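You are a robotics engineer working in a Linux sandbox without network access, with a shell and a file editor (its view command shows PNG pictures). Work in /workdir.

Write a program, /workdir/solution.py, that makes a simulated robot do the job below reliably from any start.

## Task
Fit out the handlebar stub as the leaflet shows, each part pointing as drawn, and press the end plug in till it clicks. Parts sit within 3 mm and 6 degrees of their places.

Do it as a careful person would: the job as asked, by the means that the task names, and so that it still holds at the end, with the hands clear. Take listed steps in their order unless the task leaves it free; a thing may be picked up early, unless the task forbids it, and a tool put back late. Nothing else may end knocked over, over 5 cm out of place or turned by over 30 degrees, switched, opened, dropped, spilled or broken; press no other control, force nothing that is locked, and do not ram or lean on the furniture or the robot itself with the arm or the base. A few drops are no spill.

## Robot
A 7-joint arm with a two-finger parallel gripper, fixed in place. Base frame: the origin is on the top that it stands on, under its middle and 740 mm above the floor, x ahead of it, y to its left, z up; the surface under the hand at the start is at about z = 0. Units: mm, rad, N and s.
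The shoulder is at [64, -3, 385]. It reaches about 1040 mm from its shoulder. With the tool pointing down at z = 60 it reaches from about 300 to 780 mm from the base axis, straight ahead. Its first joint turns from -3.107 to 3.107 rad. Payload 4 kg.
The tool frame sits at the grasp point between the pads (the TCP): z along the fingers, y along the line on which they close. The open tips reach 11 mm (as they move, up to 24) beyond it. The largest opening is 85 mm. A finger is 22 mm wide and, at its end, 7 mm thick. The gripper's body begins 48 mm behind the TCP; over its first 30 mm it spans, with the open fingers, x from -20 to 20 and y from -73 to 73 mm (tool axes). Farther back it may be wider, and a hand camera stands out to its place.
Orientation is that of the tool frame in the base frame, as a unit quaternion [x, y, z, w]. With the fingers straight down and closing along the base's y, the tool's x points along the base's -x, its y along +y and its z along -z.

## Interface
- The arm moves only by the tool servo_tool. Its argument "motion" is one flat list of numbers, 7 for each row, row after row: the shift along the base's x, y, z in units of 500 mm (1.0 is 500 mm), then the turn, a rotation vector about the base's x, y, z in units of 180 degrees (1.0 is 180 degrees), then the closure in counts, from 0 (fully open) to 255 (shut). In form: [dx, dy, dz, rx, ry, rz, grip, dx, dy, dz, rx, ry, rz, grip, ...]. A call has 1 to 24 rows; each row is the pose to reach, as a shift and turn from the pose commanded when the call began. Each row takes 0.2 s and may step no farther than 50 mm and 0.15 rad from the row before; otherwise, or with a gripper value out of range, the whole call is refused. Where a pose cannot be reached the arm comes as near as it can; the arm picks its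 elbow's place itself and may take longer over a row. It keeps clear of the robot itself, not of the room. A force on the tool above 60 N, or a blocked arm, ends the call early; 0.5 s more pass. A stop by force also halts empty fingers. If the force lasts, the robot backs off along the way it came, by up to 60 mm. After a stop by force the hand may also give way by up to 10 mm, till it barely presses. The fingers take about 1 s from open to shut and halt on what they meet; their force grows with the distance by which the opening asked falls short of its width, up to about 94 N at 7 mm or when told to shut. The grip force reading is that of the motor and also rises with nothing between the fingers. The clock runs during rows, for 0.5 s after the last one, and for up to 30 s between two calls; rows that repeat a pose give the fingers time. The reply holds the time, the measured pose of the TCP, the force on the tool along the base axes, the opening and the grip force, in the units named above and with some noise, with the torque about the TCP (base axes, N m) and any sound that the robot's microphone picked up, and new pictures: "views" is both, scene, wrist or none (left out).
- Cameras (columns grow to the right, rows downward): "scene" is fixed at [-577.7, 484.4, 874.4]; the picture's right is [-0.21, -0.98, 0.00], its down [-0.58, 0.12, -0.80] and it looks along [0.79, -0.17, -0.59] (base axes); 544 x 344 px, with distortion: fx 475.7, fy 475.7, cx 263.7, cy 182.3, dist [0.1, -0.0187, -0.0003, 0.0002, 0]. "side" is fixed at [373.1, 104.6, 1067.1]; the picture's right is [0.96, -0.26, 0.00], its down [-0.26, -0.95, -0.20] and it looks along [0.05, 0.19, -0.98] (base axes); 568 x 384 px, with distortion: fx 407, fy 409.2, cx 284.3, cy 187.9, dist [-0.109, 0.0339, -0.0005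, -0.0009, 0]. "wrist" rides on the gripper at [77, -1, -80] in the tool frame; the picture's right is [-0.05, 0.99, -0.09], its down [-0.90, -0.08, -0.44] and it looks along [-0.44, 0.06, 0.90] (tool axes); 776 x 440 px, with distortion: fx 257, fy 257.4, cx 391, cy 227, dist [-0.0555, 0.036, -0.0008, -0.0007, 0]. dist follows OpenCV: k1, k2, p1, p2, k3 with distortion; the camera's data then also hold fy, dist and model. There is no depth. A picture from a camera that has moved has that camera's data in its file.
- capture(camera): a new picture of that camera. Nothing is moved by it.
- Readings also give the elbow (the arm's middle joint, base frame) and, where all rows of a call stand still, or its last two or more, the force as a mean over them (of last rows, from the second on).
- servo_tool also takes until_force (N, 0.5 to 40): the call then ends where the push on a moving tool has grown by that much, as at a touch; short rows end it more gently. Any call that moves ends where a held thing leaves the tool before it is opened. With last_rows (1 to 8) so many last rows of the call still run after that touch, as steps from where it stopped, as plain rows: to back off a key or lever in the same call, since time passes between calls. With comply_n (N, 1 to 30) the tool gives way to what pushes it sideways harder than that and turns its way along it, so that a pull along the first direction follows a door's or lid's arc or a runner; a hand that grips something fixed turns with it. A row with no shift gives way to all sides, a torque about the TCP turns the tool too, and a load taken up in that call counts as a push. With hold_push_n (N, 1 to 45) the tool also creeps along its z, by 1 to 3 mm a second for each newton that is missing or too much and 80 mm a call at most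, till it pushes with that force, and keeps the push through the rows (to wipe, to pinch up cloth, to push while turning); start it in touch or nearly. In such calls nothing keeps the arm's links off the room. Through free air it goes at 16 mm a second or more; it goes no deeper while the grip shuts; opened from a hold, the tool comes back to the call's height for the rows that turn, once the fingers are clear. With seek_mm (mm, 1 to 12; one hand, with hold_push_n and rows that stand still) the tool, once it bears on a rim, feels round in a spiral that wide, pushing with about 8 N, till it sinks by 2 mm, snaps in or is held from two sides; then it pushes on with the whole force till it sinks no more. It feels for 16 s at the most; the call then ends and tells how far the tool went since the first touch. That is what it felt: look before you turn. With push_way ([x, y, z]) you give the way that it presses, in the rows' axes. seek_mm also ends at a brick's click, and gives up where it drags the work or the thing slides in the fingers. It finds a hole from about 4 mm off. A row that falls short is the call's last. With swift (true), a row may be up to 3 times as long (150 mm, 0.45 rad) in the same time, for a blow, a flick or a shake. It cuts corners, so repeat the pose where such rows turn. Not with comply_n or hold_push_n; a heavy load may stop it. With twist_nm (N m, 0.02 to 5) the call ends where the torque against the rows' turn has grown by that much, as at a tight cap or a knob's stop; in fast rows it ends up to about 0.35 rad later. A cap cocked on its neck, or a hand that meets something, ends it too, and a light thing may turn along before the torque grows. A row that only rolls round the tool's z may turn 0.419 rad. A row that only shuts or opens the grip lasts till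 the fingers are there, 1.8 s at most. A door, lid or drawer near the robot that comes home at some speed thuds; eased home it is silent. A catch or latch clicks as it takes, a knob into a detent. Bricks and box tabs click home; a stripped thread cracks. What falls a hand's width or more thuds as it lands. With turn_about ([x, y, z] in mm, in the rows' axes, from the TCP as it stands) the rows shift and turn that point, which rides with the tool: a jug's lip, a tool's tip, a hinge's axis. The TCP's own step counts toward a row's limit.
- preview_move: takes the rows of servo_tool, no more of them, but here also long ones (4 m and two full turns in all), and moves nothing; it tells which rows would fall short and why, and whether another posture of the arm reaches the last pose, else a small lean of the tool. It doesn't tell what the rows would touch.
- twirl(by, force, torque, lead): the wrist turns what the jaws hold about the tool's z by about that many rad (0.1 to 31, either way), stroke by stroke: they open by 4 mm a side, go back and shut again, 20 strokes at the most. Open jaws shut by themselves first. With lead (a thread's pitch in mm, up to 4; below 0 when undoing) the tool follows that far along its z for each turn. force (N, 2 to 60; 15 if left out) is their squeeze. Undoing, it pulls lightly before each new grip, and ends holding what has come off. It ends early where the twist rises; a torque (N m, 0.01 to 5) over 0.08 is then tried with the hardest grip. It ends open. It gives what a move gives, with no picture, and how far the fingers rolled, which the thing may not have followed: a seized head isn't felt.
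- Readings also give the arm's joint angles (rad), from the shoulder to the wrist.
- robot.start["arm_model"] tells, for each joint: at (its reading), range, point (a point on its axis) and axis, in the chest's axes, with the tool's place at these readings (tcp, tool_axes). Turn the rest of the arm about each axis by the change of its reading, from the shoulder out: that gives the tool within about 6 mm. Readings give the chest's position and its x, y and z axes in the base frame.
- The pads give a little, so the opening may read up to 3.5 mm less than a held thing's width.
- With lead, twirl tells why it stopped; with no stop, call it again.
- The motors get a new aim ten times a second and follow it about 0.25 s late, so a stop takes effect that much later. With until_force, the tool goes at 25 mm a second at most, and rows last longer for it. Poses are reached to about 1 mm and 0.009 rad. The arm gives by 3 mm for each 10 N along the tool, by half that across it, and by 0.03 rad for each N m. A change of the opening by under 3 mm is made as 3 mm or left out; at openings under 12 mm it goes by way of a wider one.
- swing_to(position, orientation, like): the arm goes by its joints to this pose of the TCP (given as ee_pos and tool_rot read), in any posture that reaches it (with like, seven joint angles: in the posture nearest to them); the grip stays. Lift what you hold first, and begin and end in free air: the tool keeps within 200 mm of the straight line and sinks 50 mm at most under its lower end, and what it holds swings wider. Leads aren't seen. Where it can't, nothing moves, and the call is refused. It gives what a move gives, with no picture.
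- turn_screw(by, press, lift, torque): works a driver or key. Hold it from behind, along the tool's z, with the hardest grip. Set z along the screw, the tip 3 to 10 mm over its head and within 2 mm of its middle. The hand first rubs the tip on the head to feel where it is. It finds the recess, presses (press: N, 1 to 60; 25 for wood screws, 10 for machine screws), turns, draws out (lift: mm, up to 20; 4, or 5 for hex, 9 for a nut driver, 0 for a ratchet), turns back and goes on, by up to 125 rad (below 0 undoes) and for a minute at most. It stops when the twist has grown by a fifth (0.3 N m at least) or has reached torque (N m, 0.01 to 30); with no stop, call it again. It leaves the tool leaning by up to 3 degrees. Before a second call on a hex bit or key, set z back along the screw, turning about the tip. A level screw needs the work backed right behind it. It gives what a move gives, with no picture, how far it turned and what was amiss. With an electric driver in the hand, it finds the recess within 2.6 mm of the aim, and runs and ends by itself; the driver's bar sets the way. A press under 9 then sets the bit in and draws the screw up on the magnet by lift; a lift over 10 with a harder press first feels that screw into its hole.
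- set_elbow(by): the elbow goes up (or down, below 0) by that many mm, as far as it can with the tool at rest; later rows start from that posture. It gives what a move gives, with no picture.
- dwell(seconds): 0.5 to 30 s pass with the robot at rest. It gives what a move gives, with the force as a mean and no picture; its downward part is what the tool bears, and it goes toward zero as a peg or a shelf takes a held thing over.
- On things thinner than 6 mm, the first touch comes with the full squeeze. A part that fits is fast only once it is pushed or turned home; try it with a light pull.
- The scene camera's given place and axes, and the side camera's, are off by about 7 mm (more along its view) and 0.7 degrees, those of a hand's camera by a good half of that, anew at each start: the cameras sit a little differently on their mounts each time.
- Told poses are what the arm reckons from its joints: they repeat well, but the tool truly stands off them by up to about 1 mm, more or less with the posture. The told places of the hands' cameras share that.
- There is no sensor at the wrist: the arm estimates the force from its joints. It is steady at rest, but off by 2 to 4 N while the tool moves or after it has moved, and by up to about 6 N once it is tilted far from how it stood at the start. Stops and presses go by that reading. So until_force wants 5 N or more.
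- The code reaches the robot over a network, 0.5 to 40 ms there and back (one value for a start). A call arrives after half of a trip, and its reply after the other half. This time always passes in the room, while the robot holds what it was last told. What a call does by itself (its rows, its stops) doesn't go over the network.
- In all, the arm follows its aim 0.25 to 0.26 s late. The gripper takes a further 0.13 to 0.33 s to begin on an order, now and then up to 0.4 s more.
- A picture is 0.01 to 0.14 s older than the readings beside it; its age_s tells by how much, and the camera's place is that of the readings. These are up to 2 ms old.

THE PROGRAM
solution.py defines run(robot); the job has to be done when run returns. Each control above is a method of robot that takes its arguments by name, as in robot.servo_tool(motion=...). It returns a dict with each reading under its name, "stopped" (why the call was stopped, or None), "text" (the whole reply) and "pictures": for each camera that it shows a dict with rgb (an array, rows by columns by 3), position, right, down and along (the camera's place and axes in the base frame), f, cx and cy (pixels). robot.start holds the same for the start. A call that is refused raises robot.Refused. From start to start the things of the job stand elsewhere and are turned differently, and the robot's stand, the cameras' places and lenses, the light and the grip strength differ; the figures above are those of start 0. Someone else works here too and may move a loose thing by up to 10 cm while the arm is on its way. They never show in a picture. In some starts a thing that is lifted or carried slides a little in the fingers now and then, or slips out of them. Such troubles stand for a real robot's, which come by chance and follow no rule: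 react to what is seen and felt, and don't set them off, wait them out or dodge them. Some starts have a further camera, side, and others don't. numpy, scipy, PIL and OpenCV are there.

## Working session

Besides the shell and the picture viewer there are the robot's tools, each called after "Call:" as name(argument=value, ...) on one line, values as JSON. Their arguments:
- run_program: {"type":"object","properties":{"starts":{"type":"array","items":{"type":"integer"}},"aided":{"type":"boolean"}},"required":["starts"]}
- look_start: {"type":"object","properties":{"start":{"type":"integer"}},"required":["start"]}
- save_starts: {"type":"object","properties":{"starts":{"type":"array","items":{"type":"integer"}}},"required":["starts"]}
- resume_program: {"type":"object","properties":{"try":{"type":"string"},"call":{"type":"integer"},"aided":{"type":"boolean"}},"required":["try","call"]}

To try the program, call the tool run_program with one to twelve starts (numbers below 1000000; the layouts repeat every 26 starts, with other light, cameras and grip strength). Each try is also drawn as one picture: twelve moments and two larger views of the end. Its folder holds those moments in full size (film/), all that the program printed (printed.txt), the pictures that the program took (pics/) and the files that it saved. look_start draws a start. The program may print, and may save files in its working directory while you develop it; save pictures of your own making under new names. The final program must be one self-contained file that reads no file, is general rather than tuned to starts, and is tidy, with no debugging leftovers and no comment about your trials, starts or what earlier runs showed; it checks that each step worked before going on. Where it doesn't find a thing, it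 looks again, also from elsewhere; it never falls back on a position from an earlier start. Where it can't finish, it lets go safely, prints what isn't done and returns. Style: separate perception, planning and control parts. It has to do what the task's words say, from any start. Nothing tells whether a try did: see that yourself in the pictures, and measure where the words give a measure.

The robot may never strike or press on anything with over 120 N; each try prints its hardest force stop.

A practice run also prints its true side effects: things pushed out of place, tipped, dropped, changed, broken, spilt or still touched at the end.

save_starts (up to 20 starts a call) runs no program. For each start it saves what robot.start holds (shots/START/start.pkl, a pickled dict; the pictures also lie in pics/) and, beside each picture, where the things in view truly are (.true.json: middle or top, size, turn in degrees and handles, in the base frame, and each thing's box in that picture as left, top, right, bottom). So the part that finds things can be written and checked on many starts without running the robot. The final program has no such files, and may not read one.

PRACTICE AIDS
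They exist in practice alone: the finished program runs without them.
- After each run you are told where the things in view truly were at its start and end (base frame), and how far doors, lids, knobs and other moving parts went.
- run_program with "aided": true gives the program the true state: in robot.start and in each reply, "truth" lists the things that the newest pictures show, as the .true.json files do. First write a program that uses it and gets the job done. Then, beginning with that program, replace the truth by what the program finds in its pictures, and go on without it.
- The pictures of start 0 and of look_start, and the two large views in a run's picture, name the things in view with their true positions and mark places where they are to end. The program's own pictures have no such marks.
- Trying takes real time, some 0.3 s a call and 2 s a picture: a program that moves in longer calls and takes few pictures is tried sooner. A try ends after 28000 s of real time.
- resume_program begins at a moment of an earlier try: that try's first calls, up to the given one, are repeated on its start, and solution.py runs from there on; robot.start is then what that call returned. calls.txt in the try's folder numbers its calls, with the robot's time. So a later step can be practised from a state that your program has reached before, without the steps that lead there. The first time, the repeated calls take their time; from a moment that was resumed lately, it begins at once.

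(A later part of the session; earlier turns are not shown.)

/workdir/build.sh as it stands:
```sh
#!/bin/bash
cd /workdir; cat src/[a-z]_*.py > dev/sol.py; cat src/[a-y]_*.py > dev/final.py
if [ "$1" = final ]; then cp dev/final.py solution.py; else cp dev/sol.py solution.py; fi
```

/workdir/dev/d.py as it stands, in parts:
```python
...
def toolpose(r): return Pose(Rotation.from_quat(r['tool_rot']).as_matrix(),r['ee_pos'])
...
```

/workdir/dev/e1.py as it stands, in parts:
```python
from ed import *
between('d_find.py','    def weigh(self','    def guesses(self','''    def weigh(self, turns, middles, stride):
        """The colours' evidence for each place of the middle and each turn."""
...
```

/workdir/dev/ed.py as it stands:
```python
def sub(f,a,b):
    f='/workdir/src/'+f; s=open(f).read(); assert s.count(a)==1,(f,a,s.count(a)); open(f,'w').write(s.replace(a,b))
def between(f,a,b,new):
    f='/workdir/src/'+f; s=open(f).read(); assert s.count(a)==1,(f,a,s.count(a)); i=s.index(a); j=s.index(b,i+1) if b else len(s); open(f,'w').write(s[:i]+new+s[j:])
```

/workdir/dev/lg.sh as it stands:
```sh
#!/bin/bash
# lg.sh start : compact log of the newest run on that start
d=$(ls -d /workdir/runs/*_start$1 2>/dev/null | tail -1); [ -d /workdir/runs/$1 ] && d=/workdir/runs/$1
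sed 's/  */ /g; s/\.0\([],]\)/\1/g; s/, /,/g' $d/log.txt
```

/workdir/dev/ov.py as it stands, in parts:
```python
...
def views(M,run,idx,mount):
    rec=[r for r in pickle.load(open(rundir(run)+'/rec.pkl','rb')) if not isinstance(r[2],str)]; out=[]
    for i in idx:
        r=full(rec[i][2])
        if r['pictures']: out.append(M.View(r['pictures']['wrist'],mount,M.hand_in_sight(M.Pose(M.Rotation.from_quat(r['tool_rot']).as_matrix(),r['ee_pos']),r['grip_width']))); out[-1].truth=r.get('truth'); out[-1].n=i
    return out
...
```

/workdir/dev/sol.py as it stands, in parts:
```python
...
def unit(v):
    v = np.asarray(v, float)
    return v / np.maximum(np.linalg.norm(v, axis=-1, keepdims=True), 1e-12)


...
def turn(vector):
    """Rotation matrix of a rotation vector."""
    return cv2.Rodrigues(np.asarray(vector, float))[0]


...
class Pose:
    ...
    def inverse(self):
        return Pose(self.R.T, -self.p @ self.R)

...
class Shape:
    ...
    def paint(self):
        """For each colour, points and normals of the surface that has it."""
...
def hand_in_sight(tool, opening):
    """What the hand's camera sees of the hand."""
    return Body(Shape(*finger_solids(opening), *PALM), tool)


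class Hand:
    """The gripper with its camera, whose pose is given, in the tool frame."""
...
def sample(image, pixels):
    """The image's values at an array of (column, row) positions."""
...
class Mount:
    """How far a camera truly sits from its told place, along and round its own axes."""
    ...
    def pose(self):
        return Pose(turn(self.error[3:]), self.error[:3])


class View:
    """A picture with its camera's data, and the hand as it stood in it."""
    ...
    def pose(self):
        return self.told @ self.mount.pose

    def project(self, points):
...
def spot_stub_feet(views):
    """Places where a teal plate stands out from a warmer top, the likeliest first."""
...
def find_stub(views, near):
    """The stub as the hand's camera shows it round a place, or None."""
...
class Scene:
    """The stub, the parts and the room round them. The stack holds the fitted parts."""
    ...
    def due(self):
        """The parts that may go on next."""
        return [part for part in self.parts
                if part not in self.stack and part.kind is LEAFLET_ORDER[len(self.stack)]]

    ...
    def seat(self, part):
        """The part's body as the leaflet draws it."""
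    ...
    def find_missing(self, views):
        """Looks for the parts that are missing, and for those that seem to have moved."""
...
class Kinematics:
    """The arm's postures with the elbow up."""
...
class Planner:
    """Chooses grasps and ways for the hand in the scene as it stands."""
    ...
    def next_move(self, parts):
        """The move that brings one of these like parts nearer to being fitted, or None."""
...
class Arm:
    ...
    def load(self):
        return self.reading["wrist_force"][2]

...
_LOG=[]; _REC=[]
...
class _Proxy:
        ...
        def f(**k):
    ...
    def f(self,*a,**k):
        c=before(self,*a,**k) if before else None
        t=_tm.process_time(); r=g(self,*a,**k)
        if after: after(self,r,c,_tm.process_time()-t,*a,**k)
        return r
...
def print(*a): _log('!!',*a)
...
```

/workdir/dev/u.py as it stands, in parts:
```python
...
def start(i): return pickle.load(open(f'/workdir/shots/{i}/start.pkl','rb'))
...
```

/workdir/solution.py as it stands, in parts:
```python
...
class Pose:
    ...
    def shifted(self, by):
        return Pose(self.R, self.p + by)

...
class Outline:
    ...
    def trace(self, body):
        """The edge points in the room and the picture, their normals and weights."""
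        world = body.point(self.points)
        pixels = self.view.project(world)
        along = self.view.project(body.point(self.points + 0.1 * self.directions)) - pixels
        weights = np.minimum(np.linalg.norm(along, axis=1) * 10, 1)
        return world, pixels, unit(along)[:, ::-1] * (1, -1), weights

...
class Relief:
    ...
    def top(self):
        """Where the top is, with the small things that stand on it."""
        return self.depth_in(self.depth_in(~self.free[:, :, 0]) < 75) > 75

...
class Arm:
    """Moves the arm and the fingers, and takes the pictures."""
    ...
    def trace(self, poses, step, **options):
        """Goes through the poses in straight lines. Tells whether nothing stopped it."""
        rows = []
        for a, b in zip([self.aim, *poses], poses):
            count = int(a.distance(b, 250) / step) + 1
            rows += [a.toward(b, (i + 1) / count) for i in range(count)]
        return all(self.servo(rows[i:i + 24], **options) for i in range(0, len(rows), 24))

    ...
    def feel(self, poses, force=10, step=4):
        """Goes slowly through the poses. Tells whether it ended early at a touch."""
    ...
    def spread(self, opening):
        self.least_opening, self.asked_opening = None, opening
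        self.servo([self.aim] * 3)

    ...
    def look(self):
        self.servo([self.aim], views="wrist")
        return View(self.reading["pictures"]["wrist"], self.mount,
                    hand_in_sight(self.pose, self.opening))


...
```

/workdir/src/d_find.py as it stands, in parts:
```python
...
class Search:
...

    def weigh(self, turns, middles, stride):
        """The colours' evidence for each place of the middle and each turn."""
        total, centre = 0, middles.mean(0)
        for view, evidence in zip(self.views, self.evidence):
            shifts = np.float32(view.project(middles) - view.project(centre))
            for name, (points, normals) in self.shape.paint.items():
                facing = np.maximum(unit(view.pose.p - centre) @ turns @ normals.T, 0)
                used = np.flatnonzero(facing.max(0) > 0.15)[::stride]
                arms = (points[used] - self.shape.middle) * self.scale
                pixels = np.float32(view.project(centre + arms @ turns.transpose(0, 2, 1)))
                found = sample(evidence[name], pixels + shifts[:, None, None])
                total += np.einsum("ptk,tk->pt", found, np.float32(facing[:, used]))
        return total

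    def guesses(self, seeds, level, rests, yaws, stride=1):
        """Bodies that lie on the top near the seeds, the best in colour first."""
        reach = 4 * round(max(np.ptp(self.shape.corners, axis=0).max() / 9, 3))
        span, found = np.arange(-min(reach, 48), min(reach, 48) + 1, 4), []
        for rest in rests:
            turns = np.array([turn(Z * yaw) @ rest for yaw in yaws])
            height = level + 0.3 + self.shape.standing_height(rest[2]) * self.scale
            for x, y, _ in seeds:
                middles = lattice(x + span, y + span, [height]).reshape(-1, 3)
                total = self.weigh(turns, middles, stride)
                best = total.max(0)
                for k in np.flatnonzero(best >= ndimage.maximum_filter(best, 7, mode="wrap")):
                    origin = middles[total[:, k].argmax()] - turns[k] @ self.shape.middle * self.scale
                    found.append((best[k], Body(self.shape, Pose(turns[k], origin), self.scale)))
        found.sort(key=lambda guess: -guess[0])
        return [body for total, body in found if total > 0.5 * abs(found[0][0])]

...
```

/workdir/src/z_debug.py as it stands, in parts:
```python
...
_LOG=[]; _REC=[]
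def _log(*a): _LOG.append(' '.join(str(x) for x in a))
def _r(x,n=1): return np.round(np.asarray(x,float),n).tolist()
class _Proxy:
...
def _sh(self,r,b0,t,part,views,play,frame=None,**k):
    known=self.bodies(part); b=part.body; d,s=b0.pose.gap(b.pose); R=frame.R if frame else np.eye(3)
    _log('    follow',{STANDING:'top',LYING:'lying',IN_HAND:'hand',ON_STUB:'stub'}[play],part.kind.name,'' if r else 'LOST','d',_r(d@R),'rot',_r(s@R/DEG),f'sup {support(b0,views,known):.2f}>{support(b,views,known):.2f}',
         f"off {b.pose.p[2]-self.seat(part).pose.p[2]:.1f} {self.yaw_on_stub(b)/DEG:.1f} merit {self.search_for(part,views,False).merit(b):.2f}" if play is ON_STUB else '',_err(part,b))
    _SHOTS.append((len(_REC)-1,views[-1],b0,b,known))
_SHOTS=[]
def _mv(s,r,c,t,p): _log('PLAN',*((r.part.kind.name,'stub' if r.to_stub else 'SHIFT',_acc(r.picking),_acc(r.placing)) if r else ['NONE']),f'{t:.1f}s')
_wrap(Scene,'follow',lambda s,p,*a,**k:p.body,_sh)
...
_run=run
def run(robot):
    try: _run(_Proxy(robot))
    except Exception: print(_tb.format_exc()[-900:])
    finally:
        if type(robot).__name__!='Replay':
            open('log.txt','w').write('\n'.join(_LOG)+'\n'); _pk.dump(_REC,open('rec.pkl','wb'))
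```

```bash
cd /workdir/dev && cat d.py | head -30; ls ../runs/017_start3/pics | head -12 | tr '\n' ' '; ls ../runs/017_start3/pics | wc -l; cat ../runs/017_start6/pics/299_wrist.json; cat rp.py
```

```text
import sys; sys.path.insert(0,'/workdir/dev')
from u import *
from sol import *
import time
SS=(0,1,3,4,5,7,9,12,13,17,25,36)
def toolpose(r): return Pose(Rotation.from_quat(r['tool_rot']).as_matrix(),r['ee_pos'])
def load(s):
    L=pickle.load(open(f'/workdir/runs/008_start{s}/log.pkl','rb')); m=Mount(); V=[]
    for r in L[1:]:
        v=View(r['pictures']['wrist'],m); T=toolpose(r)
        v.hand=hand_in_sight(T,r['grip_width']); V.append(v)
    c=spot_stub_feet([View(p,Mount()) for p in L[0]['pictures'].values()])[0]
    return L,V,c
N={'gear shifter':SHIFTER,'brake lever':LEVER,'brass bell':BELL,'lock ring':RING,'rubber grip':GRIP,'blue bar end':BAR_END,'end plug':PLUG}
def from_truth(shape,t,s,z0):
    c=(shape.corners.min(0)+shape.corners.max(0))/2*s
    R=turn(Z*t['yaw']*DEG); p=np.array(t['centre'])-R@c; p[2]=z0+(14*s if shape is PLUG.shape else 0)
    return Body(shape,Pose(R,p),s)
def overlay(v,bodies,screens=(),n=300,pad=8,pts=None):
    uv=v.project(bodies[0].corners if pts is None else pts); c=(uv.min(0)+uv.max(0))/2; h=min((uv.max(0)-uv.min(0)).max()/2+pad,300); k=n/(2*h); o=c-h
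    M=np.array([[k,0,-o[0]*k],[0,k,-o[1]*k]])
    im=cv2.warpAffine((255*(v.rgb/255.)**0.7).astype(np.uint8),M,(n,n),flags=cv2.INTER_CUBIC)
    for b in bodies:
      for O in outlines_of(b,[v],screens):
        for p in (v.project(b.point(O.points))-o)*k: cv2.circle(im,(int(p[0]*16),int(p[1]*16)),10,(0,255,0),-1,cv2.LINE_AA,4)
    return im

def load28(run='005_start28'):
    L=pickle.load(open(f'/workdir/runs/{run}/log.pkl','rb')); m=Mount(); V=[]
    L=[r for r in L if 'wrist' in r['pictures']]
000_scene.json 000_scene.png 000_side.json 000_side.png 000_wrist.json 000_wrist.png 011_wrist.json 011_wrist.png 015_wrist.json 015_wrist.png 020_wrist.json 020_wrist.png 166
{"position": [422.4, 53.7, 409.3], "right": [-0.9568, 0.2835, -0.0656], "down": [0.2412, 0.8987, 0.3663], "along": [0.1628, 0.3346, -0.9282], "f": 200.6, "cx": 401.1, "cy": 228.2, "fy": 201.0, "dist": [0.004, 0.003, 0.0008, -0.0016, 0], "model": "radial", "age_s": 0.023}"""offline replay of a recorded try"""
import sys,glob,pickle,importlib.util; sys.path.insert(0,'/workdir/dev')
import numpy as np, cv2
from u import mont,show
def rundir(r):
    return sorted(glob.glob(f'/workdir/runs/*_start{r}'))[-1] if str(r).isdigit() else '/workdir/runs/'+r
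def module(path):
    sp=importlib.util.spec_from_file_location('m'+str(abs(hash(path))),path); m=importlib.util.module_from_spec(sp); sys.modules[sp.name]=m; sp.loader.exec_module(m); return m
def full(r):
    r=dict(r); r['pictures']={k:dict(p,rgb=cv2.imdecode(p['rgb'],1)) for k,p in r['pictures'].items()}; return r
class End(BaseException): pass
class Replay:
    class Refused(Exception): pass
    def __init__(s,rec,upto): s.rec=rec; s.i=0; s.upto=upto; s.start=full(rec[0][2])
    def __getattr__(s,name):
        def f(**k):
            s.i+=1
            if s.i>s.upto or s.i>=len(s.rec): raise End
            n,kk,r=s.rec[s.i]; assert n==name,(s.i,n,name)
            if isinstance(r,str): raise s.Refused(r)
            return full(r)
        return f
def replay(r,upto=1e9,new=False):
    d=rundir(r); M=module('/workdir/dev/sol.py' if new else d+'/solution.py'); rec=pickle.load(open(d+'/rec.pkl','rb'))
    job=M.Job(M._Proxy(Replay(rec,upto)))
    try: job.run()
    except End: pass
    return M,job
```

```bash
cd /workdir/dev && cat > t21.py <<'E'
from d import *
import json,resource,faulthandler,sol
from sol import _LOG
faulthandler.enable(); resource.setrlimit(resource.RLIMIT_AS,(3<<30,3<<30))
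s=sys.argv[1]; D=f'/workdir/runs/017_start{s}/pics/'; st=pickle.load(open(f'/workdir/shots/{s}/start.pkl','rb'))
F=sorted(glob.glob(D+'*_wrist.json')); m=Mount()
def pic(f): return dict(json.load(open(f)),rgb=cv2.imread(f[:-4]+'png')[...,::-1])
cam=toolpose(st).inverse()@View(pic(F[0]),m).told
def view(f):
    v=View(pic(f),m); v.hand=hand_in_sight(v.told@cam.inverse(),85); return v
c=spot_stub_feet([View(p,Mount()) for p in st['pictures'].values()])[0]
A=[view(f) for f in F[1:3]]; V=[view(f) for f in F[3:12]]; sc=Scene(find_stub(A,c),V)
for k in range(4): p=sc.due[-1]; p.body=sc.seat(p); sc.stack.append(p)
W=[view(f) for f in F[-4:]]; g=sc.due[0]; g.body=None
cv2.imwrite('/workdir/v/a.jpg',np.vstack([np.hstack([pic(f)['rgb'][:,130:650] for f in F[-8:][i:i+4]]) for i in (0,4)])[::3//2,:,::-1])
print(resource.getrusage(0).ru_maxrss//1000); sc.find_missing(W); print(_LOG[-2:],resource.getrusage(0).ru_maxrss//1000)
P=Planner(sc,Hand(cam@m.pose),Kinematics(st)); P.next_move([g]); print(_LOG[-1],resource.getrusage(0).ru_maxrss//1000)
E
timeout 500 python t21.py 3 2>&1 | tail -20; timeout 500 python t21.py 6 2>&1 | tail -20
```

```text
669
['    locate lock ring [407.8, 147.5, -6.7] yaw -165.0 up [0.0, 0.0, 1.0] 0.6 0.4s ', '    locate rubber grip [372.4, 148.4, 10.5] yaw 83.4 up [1.0, -0.0, -0.0] 0.71 1.0s '] 669
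PLAN rubber grip SHIFT [[4.0, 0.0, 52.0] w33 lean 15 open 51 n3 c0.96 at [362.0, 251.0, 10.0] tilt 90] [[4.0, 0.0, 52.0] w33 lean -75 open 51 n2 c0.00 at [693.0, 191.0, -7.0] tilt 0] 4.8s 669
670
['    locate lock ring [408.0, 307.0, -6.5] yaw 30.0 up [0.0, 0.0, 1.0] 0.69 0.2s ', '    locate rubber grip None None 14.7s '] 670
Traceback (most recent call last):
  File "/workdir/dev/t21.py", line 17, in <module>
    P=Planner(sc,Hand(cam@m.pose),Kinematics(st)); P.next_move([g]); print(_LOG[-1],resource.getrusage(0).ru_maxrss//1000)
                                                   ~~~~~~~~~~~^^^^^
  File "/workdir/dev/sol.py", line 2306, in f
    t=_tm.process_time(); r=g(self,*a,**k)
                            ~^^^^^^^^^^^^^
  File "/workdir/dev/sol.py", line 1758, in next_move
    if part.upright and not placing.blockers and (not best or grasp.cost + placing.cost < best.cost):
       ^^^^^^^^^^^^
  File "/workdir/dev/sol.py", line 1112, in upright
    return self.kind.stands(self.body.pose)
                            ^^^^^^^^^^^^^^
AttributeError: 'NoneType' object has no attribute 'pose'
```

```bash
cd /workdir/dev && grep -l _SHOTS *.py | tr '\n' ' '; cat > e3.py <<'E'
from ed import *
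between('d_find.py','    def weigh(self','    def guesses(self','''    def weigh(self, turns, middles, stride):
        """The colours' evidence for each place of the middle and each turn."""
        total, centre = np.zeros((len(middles), len(turns))), middles.mean(0)
        for view, evidence in zip(self.views, self.evidence):
            shifts = np.float32(view.project(middles) - view.project(centre))
            for name, (points, normals) in self.shape.paint.items():
                facing = np.float32(unit(view.pose.p - centre) @ turns @ normals[::stride].T)
                arms = (points[::stride] - self.shape.middle) * self.scale
                pixels = np.float32(view.project(centre + arms @ turns.transpose(0, 2, 1)))
                for k, shown in enumerate(facing > 0.05):
                    found = sample(evidence[name], pixels[k, shown] + shifts[:, None])
                    total[:, k] += found @ facing[k, shown]
        return total

''')
sub('z_debug.py',"    _SHOTS.append((len(_REC)-1,views[-1],b0,b,known))\n_SHOTS=[]\n","")
sub('z_debug.py',"def _log(*a): _LOG.append(' '.join(str(x) for x in a))","""_LIVE=[]
def _log(*a):
    _LOG.append(' '.join(str(x) for x in a))
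    if _LIVE: _LIVE[0].write(_LOG[-1]+'\\n'); _LIVE[0].flush()""")
between('z_debug.py',"def run(robot):",None,'''def run(robot):
    import resource
    _LIVE.append(open('log.txt','w'))
    try: _run(_Proxy(robot))
    except Exception: print(_tb.format_exc()[-900:])
    finally: _log('MB',resource.getrusage(0).ru_maxrss//1000,'cpu',round(_tm.process_time())); _pk.dump(_REC,open('rec.pkl','wb'))
''')
E
python e3.py; cd ..; ./build.sh; cd dev; time python t21.py 3
```

```text
shots.py sol.py 488
['    locate lock ring [407.9, 147.5, -6.7] yaw -150.0 up [0.0, 0.0, 1.0] 0.6 0.2s ', '    locate rubber grip [372.4, 148.4, 10.5] yaw 83.6 up [1.0, -0.0, -0.0] 0.71 1.1s '] 488
PLAN rubber grip SHIFT [[4.0, 0.0, 52.0] w33 lean 15 open 51 n3 c0.96 at [362.0, 251.0, 10.0] tilt 90] [[4.0, 0.0, 52.0] w33 lean -75 open 51 n2 c0.00 at [693.0, 191.0, -7.0] tilt 0] 4.7s 488
real	0m24.906s
user	0m24.781s
sys	0m0.948s
```

```bash
cd /workdir/dev && python t21.py 6 2>&1 | head -2
```

```text
488
['    locate lock ring [408.0, 307.0, -6.5] yaw -15.0 up [-0.0, 0.0, 1.0] 0.69 0.1s ', '    locate rubber grip None None 12.0s '] 488
```

View /workdir/v/a.jpg

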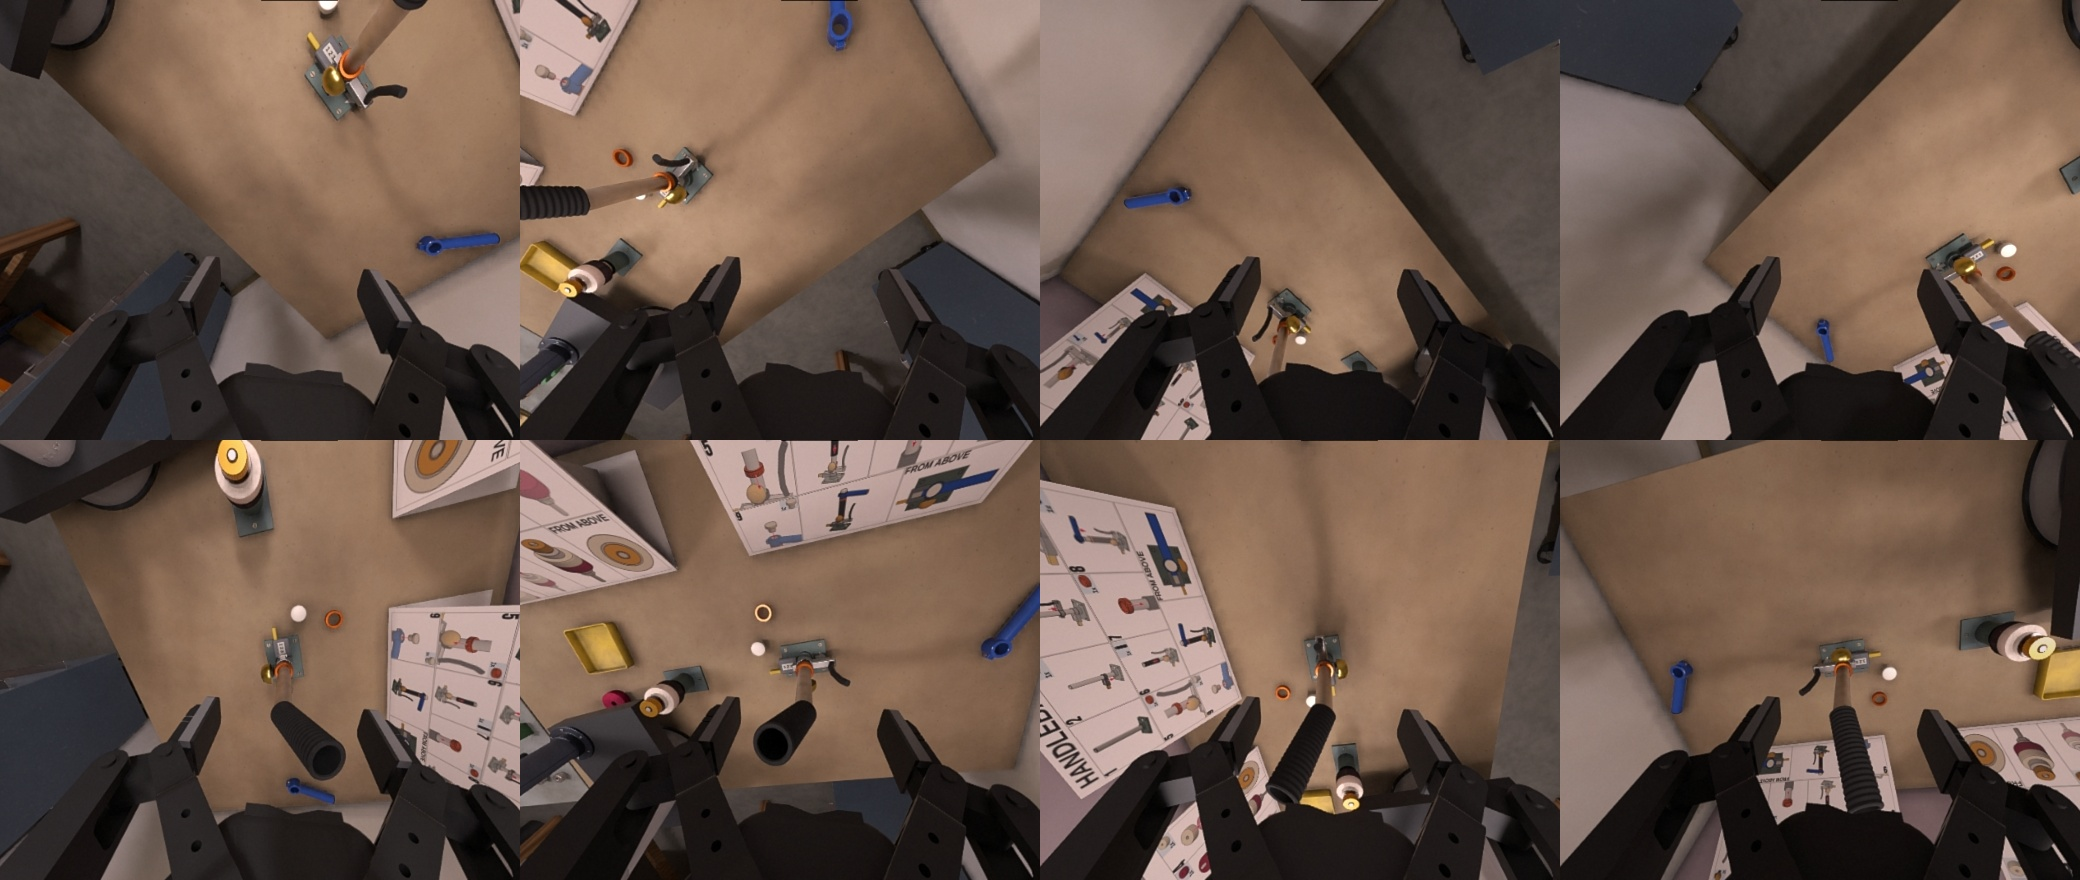

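```bash
cd /workdir/dev && python - <<'E'
import glob,cv2,numpy as np,json
F=sorted(glob.glob('/workdir/runs/017_start6/pics/*_wrist.png'))[-19:-9]
print([(f[-13:-10],json.load(open(f[:-3]+'json'))['position']) for f in F])
I=[cv2.resize(cv2.imread(f)[60:420,220:580],(300,300)) for f in F]
cv2.imwrite('/workdir/v/a.jpg',np.vstack([np.hstack(I[:5]),np.hstack(I[5:])]))
E
sed -n '200,232p' ../runs/017_start6/calls.txt | sed 's/_to.*//' | tr '\n' ';'
```

```text
[('211', [468.6, 308.9, 230.0]), ('221', [313.6, 195.0, 385.4]), ('225', [543.1, 316.0, 385.5]), ('228', [533.1, 56.0, 385.3]), ('233', [413.8, -35.8, 357.4]), ('235', [413.3, -36.0, 257.7]), ('237', [414.2, -35.9, 197.3]), ('239', [414.1, -35.5, 157.0]), ('246', [555.2, 186.3, 408.8]), ('254', [371.0, 192.5, 409.6])]
200 478.6 s servo;201 483.1 s servo;202 485.6 s swing;203 488.1 s swing;204 489.2 s servo;205 489.9 s servo;206 491.6 s servo;207 492.6 s servo;208 494.3 s servo;209 497.9 s swing;210 501.5 s swing;211 505.0 s swing;212 506.4 s servo;213 507.1 s servo;214 508.7 s servo;215 513.0 s swing;216 515.9 s swing;217 518.9 s swing;218 519.6 s servo;219 522.6 s servo;220 527.9 s servo;221 528.6 s servo;222 531.1 s servo;223 532.9 s servo;224 537.6 s servo;225 539.5 s servo;226 542.3 s swing;227 545.1 s swing;228 548.0 s swing;229 548.7 s servo;230 551.7 s swing;231 554.6 s swing;232 555.3 s servo;
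```

View /workdir/v/a.jpg

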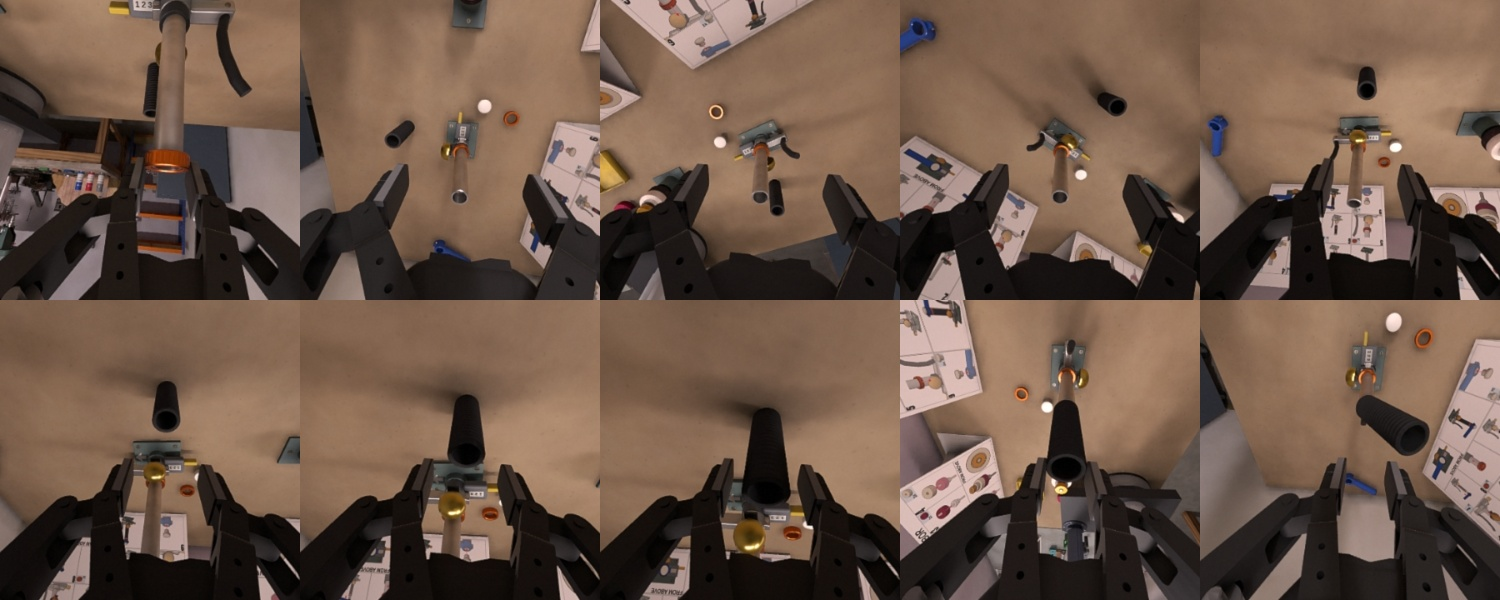

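```bash
cd /workdir/runs && for d in 009* 010* 011* 012* 013* ; do [ -f $d/log.txt ] && grep -q "PLAN rubber grip stub" $d/log.txt && { echo $d; ../dev/lg.sh $d | sed -n '/PLAN rubber grip stub/,/PLAN lock/p' | grep -v swing | sed -n '15,32p' | cut -c1-130 | grep -v tube; }; done 2>/dev/null | head -60
```

```text
(no output)
```

```bash
cd /workdir/runs && for d in 014* 015* 016* 017*; do [ -f $d/log.txt ] && ../dev/lg.sh $d | grep -B3 "it slid in\|isn't in the fingers" | grep "follow hand" | cut -c14-110; done
```

```text
brake lever d [-1.6,-0.6,-2.1] rot [2.6,-3.8,0.1] sup 0.32>0.66 | err [0.7,2.8,-0] yaw -0.8 tilt 
brake lever d [-0.7,0.2,-2.6] rot [1.5,-4.1,-0.3] sup 0.35>0.71 | err [-0.4,2.1,-1.1] yaw -0.9 ti
bell d [0.3,-0,-0.8] rot [-2,2.3,9.4] sup 0.25>0.59 | err [1.2,-0.2,0.5] yaw 0.4 tilt 2/3
lock ring d [-0.1,-0,-0.1] rot [0,-0,-0] sup 0.60>0.63 | err [-0.2,0,-0.1] yaw 0.0 tilt 0/0
lock ring d [-0.1,0,-0.1] rot [-0,-0,0] sup 0.59>0.62 | err [-0.5,-0.1,-0.5] yaw 0.0 tilt 0/0
gear shifter d [0.9,-0.2,-1.7] rot [-4.1,2.8,-4.1] sup 0.42>0.79 | err [2,-4.1,1.2] yaw 9.5 tilt 
rubber grip d [2.1,-0.1,15.7] rot [0.1,0.8,-0] sup 0.36>0.75 | err [-0,0.6,0.6] yaw 0.0 tilt 1/0
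lock ring d [0.8,0.5,-2.7] rot [2.4,0.5,6.2] sup 0.33>0.74 | err [1.7,0.3,1.7] yaw 0.0 tilt 0/0
bar end d [0.3,0.3,-0.4] rot [-1.5,2.6,2.3] sup 0.33>0.60 | err [0.1,-0.4,0.9] yaw 1.4 tilt 3/3
end plug d [-0.1,-0,-0.1] rot [0,0,-0] sup 0.43>0.47 | err [-0.7,0.6,-1.4] yaw 0.0 tilt 0/0
rubber grip d [0.5,0.2,8] rot [-0.2,0.3,-0.2] sup 0.41>0.72 | err [-2.1,-0.2,-1.8] yaw 0.0 tilt 1
lock ring d [-0,-0,-0] rot [0,-0,-0] sup 0.66>0.66 | err [-1.2,-1.5,-0.3] yaw 0.0 tilt 0/0
lock ring d [-0,-0,-0] rot [-0,0,0] sup 0.44>0.44 | err [0.1,-1,0.1] yaw 0.0 tilt 0/0
rubber grip d [0.1,-0.2,4] rot [0.3,1,-1.8] sup 0.48>0.71 | err [-1.3,-0.6,-2] yaw 0.0 tilt 1/0
end plug d [-1.1,0.1,0] rot [-1,0.8,-8.5] sup 0.21>0.46 | err [-1.3,-0.4,-0.2] yaw 0.0 tilt 0/0
end plug LOST d [0,0,0] rot [0,0,0] sup 0.15>0.15 | err [0.5,-1.1,-1] yaw 0.0 tilt 0/1
gear shifter d [1.8,0,3] rot [0.1,3.9,-0.1] sup 0.33>0.55 | err [1.7,-1.1,1.8] yaw -0.1 tilt 4/4
lock ring d [3.2,-0.1,1.4] rot [0.3,-3.3,-0.2] sup 0.09>0.67 | err [0.2,0.6,-0.7] yaw 0.0 tilt 3/
gear shifter d [2.7,-0,3.8] rot [-0.1,3.6,0.2] sup 0.24>0.50 | err [-1.1,-0.7,1.3] yaw 0.1 tilt 3
gear shifter d [3.8,0.2,3.4] rot [-1.1,5,1] sup 0.27>0.51 | err [-2.4,0,-0] yaw -0.8 tilt 5/3
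bell d [-0,-0.7,-0] rot [-6.3,4.7,-8.3] sup 0.27>0.55 | err [0.6,-1.4,-1.2] yaw -0.3 tilt 4/5
rubber grip d [-0,-0.2,-0.1] rot [0.1,0,-0] sup 0.67>0.69 | err [-0.9,0.5,-0.7] yaw 0.0 tilt 0/1
end plug d [-0,-0.1,-0] rot [0,0,-0] sup 0.51>0.52 | err [-0.9,0.3,-0.4] yaw 0.0 tilt 0/0
```

```bash
cd /workdir/runs && ls | tr '\n' ' ' | sed 's/_start/_/g'; echo; grep -l "PLAN rubber\|rubber grip stub" */log.txt */printed.txt 2>/dev/null | tr '\n' ' '; ../dev/lg.sh 017_start7 | sed -n '/PLAN rubber grip stub/,/PLAN lock/p' | grep -v swing | sed -n '14,40p' | cut -c1-150
```

```text
003_8 004_8 005_28 006_11 007_28 008_0 008_1 008_12 008_13 008_17 008_25 008_3 008_36 008_4 008_5 008_7 008_9 009_5 010_0 010_5 011_0 011_5 012_5 013_5 014_1 014_4 014_7 014_9 015_0 015_1 015_2 015_3 016_0 016_1 016_2 016_3 017_0 017_1 017_3 017_5 017_6 017_7 
011_start5/log.txt 014_start4/log.txt 016_start2/log.txt 016_start3/log.txt 017_start0/log.txt 017_start1/log.txt 017_start7/log.txt  follow top rubber grip d [-0,0,-0] rot [-0,-0,-0] sup 0.83>0.83 | err [0,0.9,-1.2] yaw 0.0 tilt 0/0
 #242 613s servo 3r [0,0,0] -> [166.5,-220,89.7] F [1,-1,0] w 30.8 0.1 
 #243 617s servo 19r [0,-0,281.8] -> [166.2,-219.9,372.2] F [1,-2,0] w 30.8 0.6 
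 #245 620s servo 3r [0,0,-35] -> [275.3,-291.7,336] F [1,0,0] w 30.8 0.5 
 #246 621s servo 1r [0,0,0] -> [275,-291.6,336.1] F [1,0,1] w 30.8 0.2 PIC 
 follow hand rubber grip d [-0,-0.2,-0.1] rot [0.1,0,-0] sup 0.67>0.69 | err [-0.9,0.5,-0.7] yaw 0.0 tilt 0/1
 tube [0.07,0.01,-0]
!! Step 5,rubber grip: it slid in the fingers.
 #247 622s servo 3r [-0.3,-0.2,35] -> [275.3,-291.5,371.3] F [2,-2,-0] w 30.8 0.5 
 #250 628s servo 3r [0,0,-35] -> [276,-290.4,335.8] F [1,-1,0] w 30.8 0.4 
 #251 629s servo 1r [0,0,0] -> [276.2,-290.5,336.3] F [1,-1,0] w 30.8 0.6 PIC 
 follow hand rubber grip d [0.1,-0.2,0] rot [0.1,0,-0] sup 0.58>0.60 | err [-1.9,-0.3,-1.5] yaw 0.0 tilt 0/1
 tube [-0.05,-0.02,0]
 #252 631s servo 3r [-0.1,-0,-30] -> [276,-290.7,306.8] F [2,-1,-0] w 30.8 0.8 
 #253 631s servo 1r [0,0,0] -> [275.8,-290.5,306.5] F [2,-1,-0] w 30.8 0.3 PIC 
 follow hand rubber grip d [0,0,-0] rot [0,0,-0] sup 0.66>0.67 | err [-2.3,-0.3,-1.3] yaw 0.0 tilt 0/0
 tube [-0,-0.01,-0]
 #254 633s servo 1r [0,0.1,-1] -> [275.7,-290.5,305.2] F [2,-1,-1] w 30.8 0.6 
 rim 301.5 end [276.3,-290.6,165.8]
 #255 636s servo 16r [0,0,-12] 9 -> [276.4,-290.6,292.8] F [-0,-2,0] w 30.8 0.5 
 #256 637s servo 1r [0,0,0] -> [276.4,-290.6,293.1] F [-0,-3,0] w 30.8 0.6 PIC 
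 follow hand rubber grip d [-0.1,-0.1,0.1] rot [0,-0.1,-0] sup 0.56>0.58 | err [-1.7,0.6,-0.8] yaw 0.0 tilt 0/1
 #257 643s servo 24r [0,0,-93.5] 12 -> [276.1,-290.2,199.5] F [0,0,-0] w 30.8 0.3 
 #258 645s servo 8r [0,0,-31.2] 12 -> [276.8,-290.5,168.8] F [1,-0,0] w 30.8 0.6 
 #259 647s servo 8r [0,0,-3.5] 6 -> [276.6,-290.7,165.3] F [2,0,-0] w 30.8 0.9 
 #260 648s servo 3r [0,0,0] -> [276.6,-290.7,165.2] F [1,0,-1] w 40.8 0.0 
 #261 652s servo 15r [0.3,-0.1,206.1] -> [276.9,-290.5,371.2] F [1,-1,0] w 40.8 0.1 
```

```bash
cd /workdir && sed -n '253,255p' runs/017_start7/calls.txt; cat src/[a-m]_*.py > solution.py; cat >> solution.py <<'E'
def run(robot):
    arm=Arm(robot); top=arm.pose; I=[]
    def say(t): r=arm.reading; print(t,r['ee_pos'],r['wrist_force'],r['grip_width'],r['grip_force'],str(r['stopped'])[:20])
    for ask in (27.5,24.3,21):
        arm.spread(ask); say(ask); I.append(arm.look().rgb[120:400,250:530])
        arm.feel([top.shifted(-60*Z)],12); say('  60')
        arm.feel([top.shifted(-135*Z)],12); say('  135')
        arm.trace([top],10); say('  up')
    cv2.imwrite('mine.jpg',np.hstack(I)[...,::-1])
E
```

```text
253 631.4 s servo_tool
254 632.6 s servo_tool
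255 636.3 s servo_tool
```

Call:
resume_program(try="017_start7", call=254)

```text
start 7: the program ran to its end; ended at 674 s after 16 calls; force stops 0; side effects: stub grip is still touched; picture: runs/018_start7/film.png
truly, at the start (base frame, mm): gear shifter middle [101.0, -415.0, 2.0], turned 57.0 degrees; brake lever middle [398.0, -314.0, 49.0], turned -99.0 degrees; brass bell middle [120.0, -337.0, 15.0], turned -96.0 degrees; lock ring middle [367.0, -481.0, 0.0], turned 93.0 degrees; rubber grip middle [167.0, -220.0, 44.0], turned 162.0 degrees; lock ring middle [93.0, -519.0, 0.0], turned -139.0 degrees; blue bar end middle [375.0, -93.0, 7.0], turned 77.0 degrees; end plug middle [333.0, -299.0, 7.0], turned -70.0 degrees
truly, at the end (base frame, mm): gear shifter middle [273.0, -261.0, 25.0], turned -84.0 degrees; brake lever middle [279.0, -313.0, 86.0], turned -83.0 degrees; brass bell middle [263.0, -292.0, 69.0], turned -83.0 degrees; lock ring middle [276.0, -290.0, 67.0], turned 25.0 degrees; rubber grip middle [276.0, -290.0, 263.0], turned -84.0 degrees; lock ring middle [93.0, -519.0, 0.0], turned -139.0 degrees; blue bar end middle [375.0, -93.0, 7.0], turned 77.0 degrees; end plug middle [333.0, -299.0, 7.0], turned -70.0 degrees; brass thumb nut middle [231.0, -4.0, 99.0], turned -83.0 degrees; clamping flange middle [231.0, -4.0, 87.0], turned -83.0 degrees; felt wheel middle [231.0, -4.0, 74.0], turned -83.0 degrees; worn wheel middle [231.0, -4.0, 57.0], turned -83.0 degrees; arbor shaft middle [231.0, -4.0, 54.0], turned -83.0 degrees; handlebar leaflet middle [599.0, -382.0, 122.0], turned -83.0 degrees
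27.5 [275.8, -290.5, 305.3] [1.5, -1.4, -0.3] 28.0 11.3 None
  60 [275.6, -290.0, 246.7] [1.6, -1.9, 2.3] 30.8 25.5 None
  135 [275.7, -290.3, 170.3] [1.0, -1.0, 0.6] 30.8 25.8 None
  up [275.4, -289.6, 305.9] [0.3, -0.8, -1.0] 30.8 26.0 None
24.3 [275.4, -289.7, 305.9] [0.0, -0.9, -1.1] 30.8 52.6 None
  60 [275.7, -290.3, 245.6] [0.6, -0.9, 0.3] 30.8 52.4 None
  135 [275.9, -290.4, 170.6] [0.2, -0.5, 1.1] 30.8 52.4 None
  up [275.6, -289.4, 305.6] [2.0, -0.7, -0.5] 30.8 52.0 None
21 [275.5, -289.4, 305.5] [1.7, -0.5, -0.7] 30.8 68.4 None
  60 [275.7, -290.2, 245.3] [0.7, -1.3, 0.7] 30.8 67.8 None
  135 [275.6, -290.2, 170.7] [1.1, 0.2, -0.5] 30.8 68.2 None
  up [275.6, -290.1, 306.2] [0.3, -1.4, -0.4] 30.8 67.7 None
```

```bash
cd /workdir && cat src/[a-m]_*.py > solution.py; cat >> solution.py <<'E'
def run(robot):
    arm=Arm(robot); top=arm.pose; I=[]; arm.asked_opening=30.7
    def say(t): r=arm.reading; print(t,r['ee_pos'],r['wrist_force'],r['grip_width'],r['grip_force'],str(r['stopped'])[:20])
    I.append(arm.look().rgb[120:400,250:530])
    for ask in (25,):
        arm.spread(ask); say(ask); I.append(arm.look().rgb[120:400,250:530])
        for d in (8,14,30,70,100,135):
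            arm.trace([top.shifted(-d*Z)],2 if d<20 else 4,until_force=9); say(d)
            if d in (14,100): I.append(arm.look().rgb[120:400,250:530])
    cv2.imwrite('mine.jpg',(255*(np.hstack(I)[...,::-1]/255)**0.6))
E
```

```text
(no output)
```

Call:
resume_program(try="017_start7", call=254)

```text
start 7: the program ran to its end; ended at 650 s after 11 calls; force stops 0; side effects: stub grip is still touched; picture: runs/019_start7/film.png
truly, at the start (base frame, mm): gear shifter middle [101.0, -415.0, 2.0], turned 57.0 degrees; brake lever middle [398.0, -314.0, 49.0], turned -99.0 degrees; brass bell middle [120.0, -337.0, 15.0], turned -96.0 degrees; lock ring middle [367.0, -481.0, 0.0], turned 93.0 degrees; rubber grip middle [167.0, -220.0, 44.0], turned 162.0 degrees; lock ring middle [93.0, -519.0, 0.0], turned -139.0 degrees; blue bar end middle [375.0, -93.0, 7.0], turned 77.0 degrees; end plug middle [333.0, -299.0, 7.0], turned -70.0 degrees
truly, at the end (base frame, mm): gear shifter middle [273.0, -261.0, 25.0], turned -84.0 degrees; brake lever middle [279.0, -313.0, 86.0], turned -83.0 degrees; brass bell middle [263.0, -292.0, 69.0], turned -83.0 degrees; lock ring middle [276.0, -290.0, 67.0], turned 25.0 degrees; rubber grip middle [276.0, -290.0, 125.0], turned -84.0 degrees; lock ring middle [93.0, -519.0, 0.0], turned -139.0 degrees; blue bar end middle [375.0, -93.0, 7.0], turned 77.0 degrees; end plug middle [333.0, -299.0, 7.0], turned -70.0 degrees; brass thumb nut middle [231.0, -4.0, 99.0], turned -83.0 degrees; clamping flange middle [231.0, -4.0, 87.0], turned -83.0 degrees; felt wheel middle [231.0, -4.0, 74.0], turned -83.0 degrees; worn wheel middle [231.0, -4.0, 57.0], turned -83.0 degrees; arbor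 shaft middle [231.0, -4.0, 54.0], turned -83.0 degrees; clamping flange middle [231.0, -4.0, 44.0], turned -83.0 degrees; handlebar leaflet middle [599.0, -382.0, 122.0], turned -83.0 degrees
25 [275.8, -290.5, 305.9] [1.0, -2.0, -0.2] 26.4 16.6 None
8 [276.7, -290.6, 299.7] [0.7, -0.2, 5.6] 30.0 27.9 None
14 [276.3, -290.6, 291.4] [0.8, -0.9, 0.8] 30.8 42.2 None
30 [276.2, -290.6, 275.1] [0.7, -0.5, 0.6] 30.8 42.4 None
70 [276.3, -290.2, 235.3] [0.5, -0.4, 0.1] 30.8 42.4 None
100 [276.2, -290.2, 205.5] [0.3, -0.1, 0.0] 30.8 43.0 None
135 [276.1, -290.5, 170.2] [-0.1, -1.3, 0.8] 30.8 41.8 None
[ WARN:0@14.981] global loadsave.cpp:1063 imwrite_ Unsupported depth image for selected encoder is fallbacked to CV_8U.
```

View /workdir/runs/019_start7/mine.jpg

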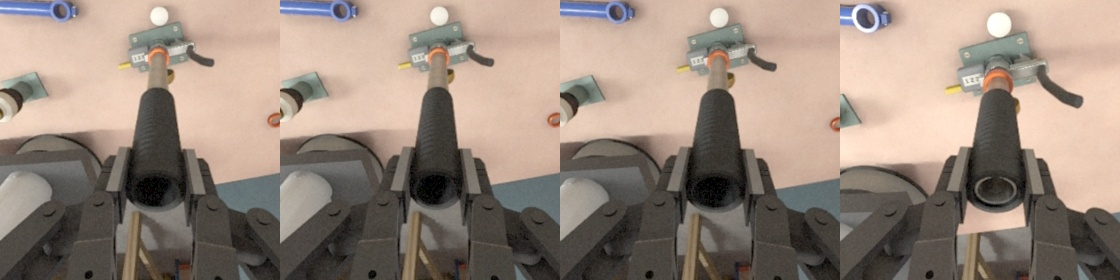

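```bash
cd /workdir && ./build.sh; cd dev; for d in ../runs/01[4-7]*; do [ -f $d/log.txt ] && ./lg.sh $(basename $d) | grep -B1 "slipped out\|didn't get hold" | grep -o " w [0-9. ]*"; done | tr '\n' ';'; echo; ./lg.sh 1 | sed -n '/forget bar end/,$p' | grep -v "swing\|1r \[0,0,0\]" | head -34 | cut -c1-170
```

```text
 w 2.0 0.1 ; w 3.9 0.1 ; w 21.6 0.1 ; w 2.0 0.1 ; w 24.0 0.0 ; w 26.0 0.0 ; w 22.4 0.0 ; w 19.6 0.1 ; w 5.2 0.2 ; w 23.2 0.2 ; w 26.8 0.1 ; w 51.2 0.1 ; w 51.2 0.1 ; w 52.0 0.1 ; w 52.0 0.1 ; w 52.0 0.0 ; w 52.0 0.0 ; w 52.0 0.1 ; w 52.0 0.0 ; w 52.0 0.0 ; w 24.0 0.0 ; w 24.0 0.0 ; w 28.4 0.0 ;
 forget bar end
 #333 792s servo 3r [0,0,0] -> [636.8,131.9,300.7] F [0,-2,2] w 85.2 0.0 
 follow stub gear shifter d [-0,-0,-0] rot [-0,-0.1,0.1] sup 0.57>0.57 off -0.1 -0.1 merit 0.62 | err [-0.2,0.6,-1.2] yaw 0.6 tilt 1/0
 follow stub brake lever d [0.1,0,0] rot [-0.1,-0,-0.1] sup 0.60>0.60 off 0.1 -0.5 merit 0.68 | err [0.4,-0.1,-1] yaw 0.2 tilt 0/0
 follow stub bell d [0,-0,0] rot [-0,-0,0] sup 0.63>0.64 off 0.1 0.3 merit 0.62 | err [0.9,-0.7,-1.3] yaw -0.0 tilt 0/0
 follow stub lock ring d [-0,0,0.2] rot [-0,-0,-0] sup 0.67>0.69 off 0.4 -0.0 merit 0.36 | err [-0.1,-0,-1.2] yaw 0.0 tilt 0/0
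 #346 839s servo 3r [0,0,0] -> [581.3,169.5,298.1] F [0,-1,-1] w 85.2 0.0 
 locate bar end [630.6,44.4,-6.9] yaw 104.2 up [-0,-0,1] 0.6 0.9s | err [0.2,0.3,-2.6] yaw 0.2 tilt 0/90
PLAN bar end stub [((0,0,12),0,160,0) open 52 n2 c0.00 at [631,44,-7] tilt 0] [((0,0,12),0,160,0) open 43 n2 c0.20 at [546,241,178] tilt 0] 0.4s
 #362 879s servo 3r [0,0,0] -> [630.8,44.6,300.5] F [0,-0,-0] w 51.2 0.0 
 #363 880s servo 5r [0,0,-81.2] -> [630.8,45.1,218.6] F [2,0,1] w 51.2 0.2 
 follow top bar end d [-0,0.6,-0] rot [-0,-0,0.1] sup 0.41>0.41 | err [0.1,0.9,-2.6] yaw 0.3 tilt 0/90
 #365 883s servo 5r [-0,0.6,-100] -> [630.5,45.3,118.7] F [-2,1,1] w 51.2 0.0 
 follow top bar end d [-0.2,0.6,-0.2] rot [-0,-0,0.1] sup 0.41>0.43 | err [-0.1,1.5,-2.8] yaw 0.4 tilt 0/90
 #367 888s servo 16r [-0.2,0.6,-60.2] 10 -> [630.4,45.8,58.4] F [-1,-0,1] w 51.2 0.1 
 follow top bar end d [-0.1,0.1,-0.3] rot [-0,-0,0] sup 0.41>0.42 | err [-0.2,1.6,-3.1] yaw 0.4 tilt 0/90
 #369 892s servo 11r [-0.1,0.1,-40.3] 10 -> [630.3,45.2,18.5] F [-0,-0,1] w 51.2 0.0 
 follow top bar end d [0,0.2,0] rot [-0,-0,0] sup 0.29>0.29 | err [-0.2,1.8,-3.1] yaw 0.4 tilt 0/90
 #371 895s servo 3r [0,0,0] -> [630.4,45.2,18.9] F [0,-0,2] w 27.2 0.0 
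 #372 897s servo 3r [0,0,0] -> [630.4,45.2,18.9] F [0,0,2] w 51.2 0.1 
!! Step 7,bar end: the fingers didn't get hold of it.
 #373 901s servo 19r [0,-0.5,281.2] -> [630.3,45.4,299.7] F [-1,-1,1] w 51.2 0.1 
PLAN bar end stub [((0,0,12),10,180,0) open 52 n2 c0.20 at [630,46,-7] tilt 0] [((0,0,12),10,180,0) open 43 n2 c0.20 at [546,241,178] tilt 0] 0.4s
 #375 905s servo 3r [0,0,0] -> [630.9,43.6,301.7] F [-2,-1,-1] w 51.2 0.0 
 #376 906s servo 4r [0,0,-81.6] -> [630.8,43.1,220.2] F [0,0,0] w 51.2 0.0 
 follow top bar end LOST d [0,0,0] rot [0,0,0] sup 0.14>0.14 | err [-14.2,-0.2,-3.1] yaw 16.4 tilt 0/90
 forget bar end
!! Step 7,bar end: things aren't where they were.
 #378 909s servo 6r [-0.4,-0.2,81.6] -> [630.3,42.9,302.6] F [-2,0,0] w 51.2 0.1 
 #379 911s servo 3r [0,0,0] -> [630.4,42.9,302.3] F [-2,0,0] w 85.2 0.0 
 locate bar end [631.2,45.1,-6.9] yaw 87.8 up [-0,-0,1] 0.58 0.8s | err [-1.8,-0.1,-2.6] yaw -0.2 tilt 0/90
PLAN bar end stub [((0,0,12),15,160,0) open 52 n2 c0.30 at [631,45,-7] tilt 0] [((0,0,12),15,160,0) open 43 n2 c0.20 at [546,241,178] tilt 0] 0.4s
 #395 950s servo 3r [0,0,0] -> [629.8,41.3,302.4] F [-1,-1,-0] w 51.2 0.0 
 #396 952s servo 5r [0,0,-81.2] -> [629.5,40.8,221.1] F [0,1,-1] w 51.2 0.0 
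```

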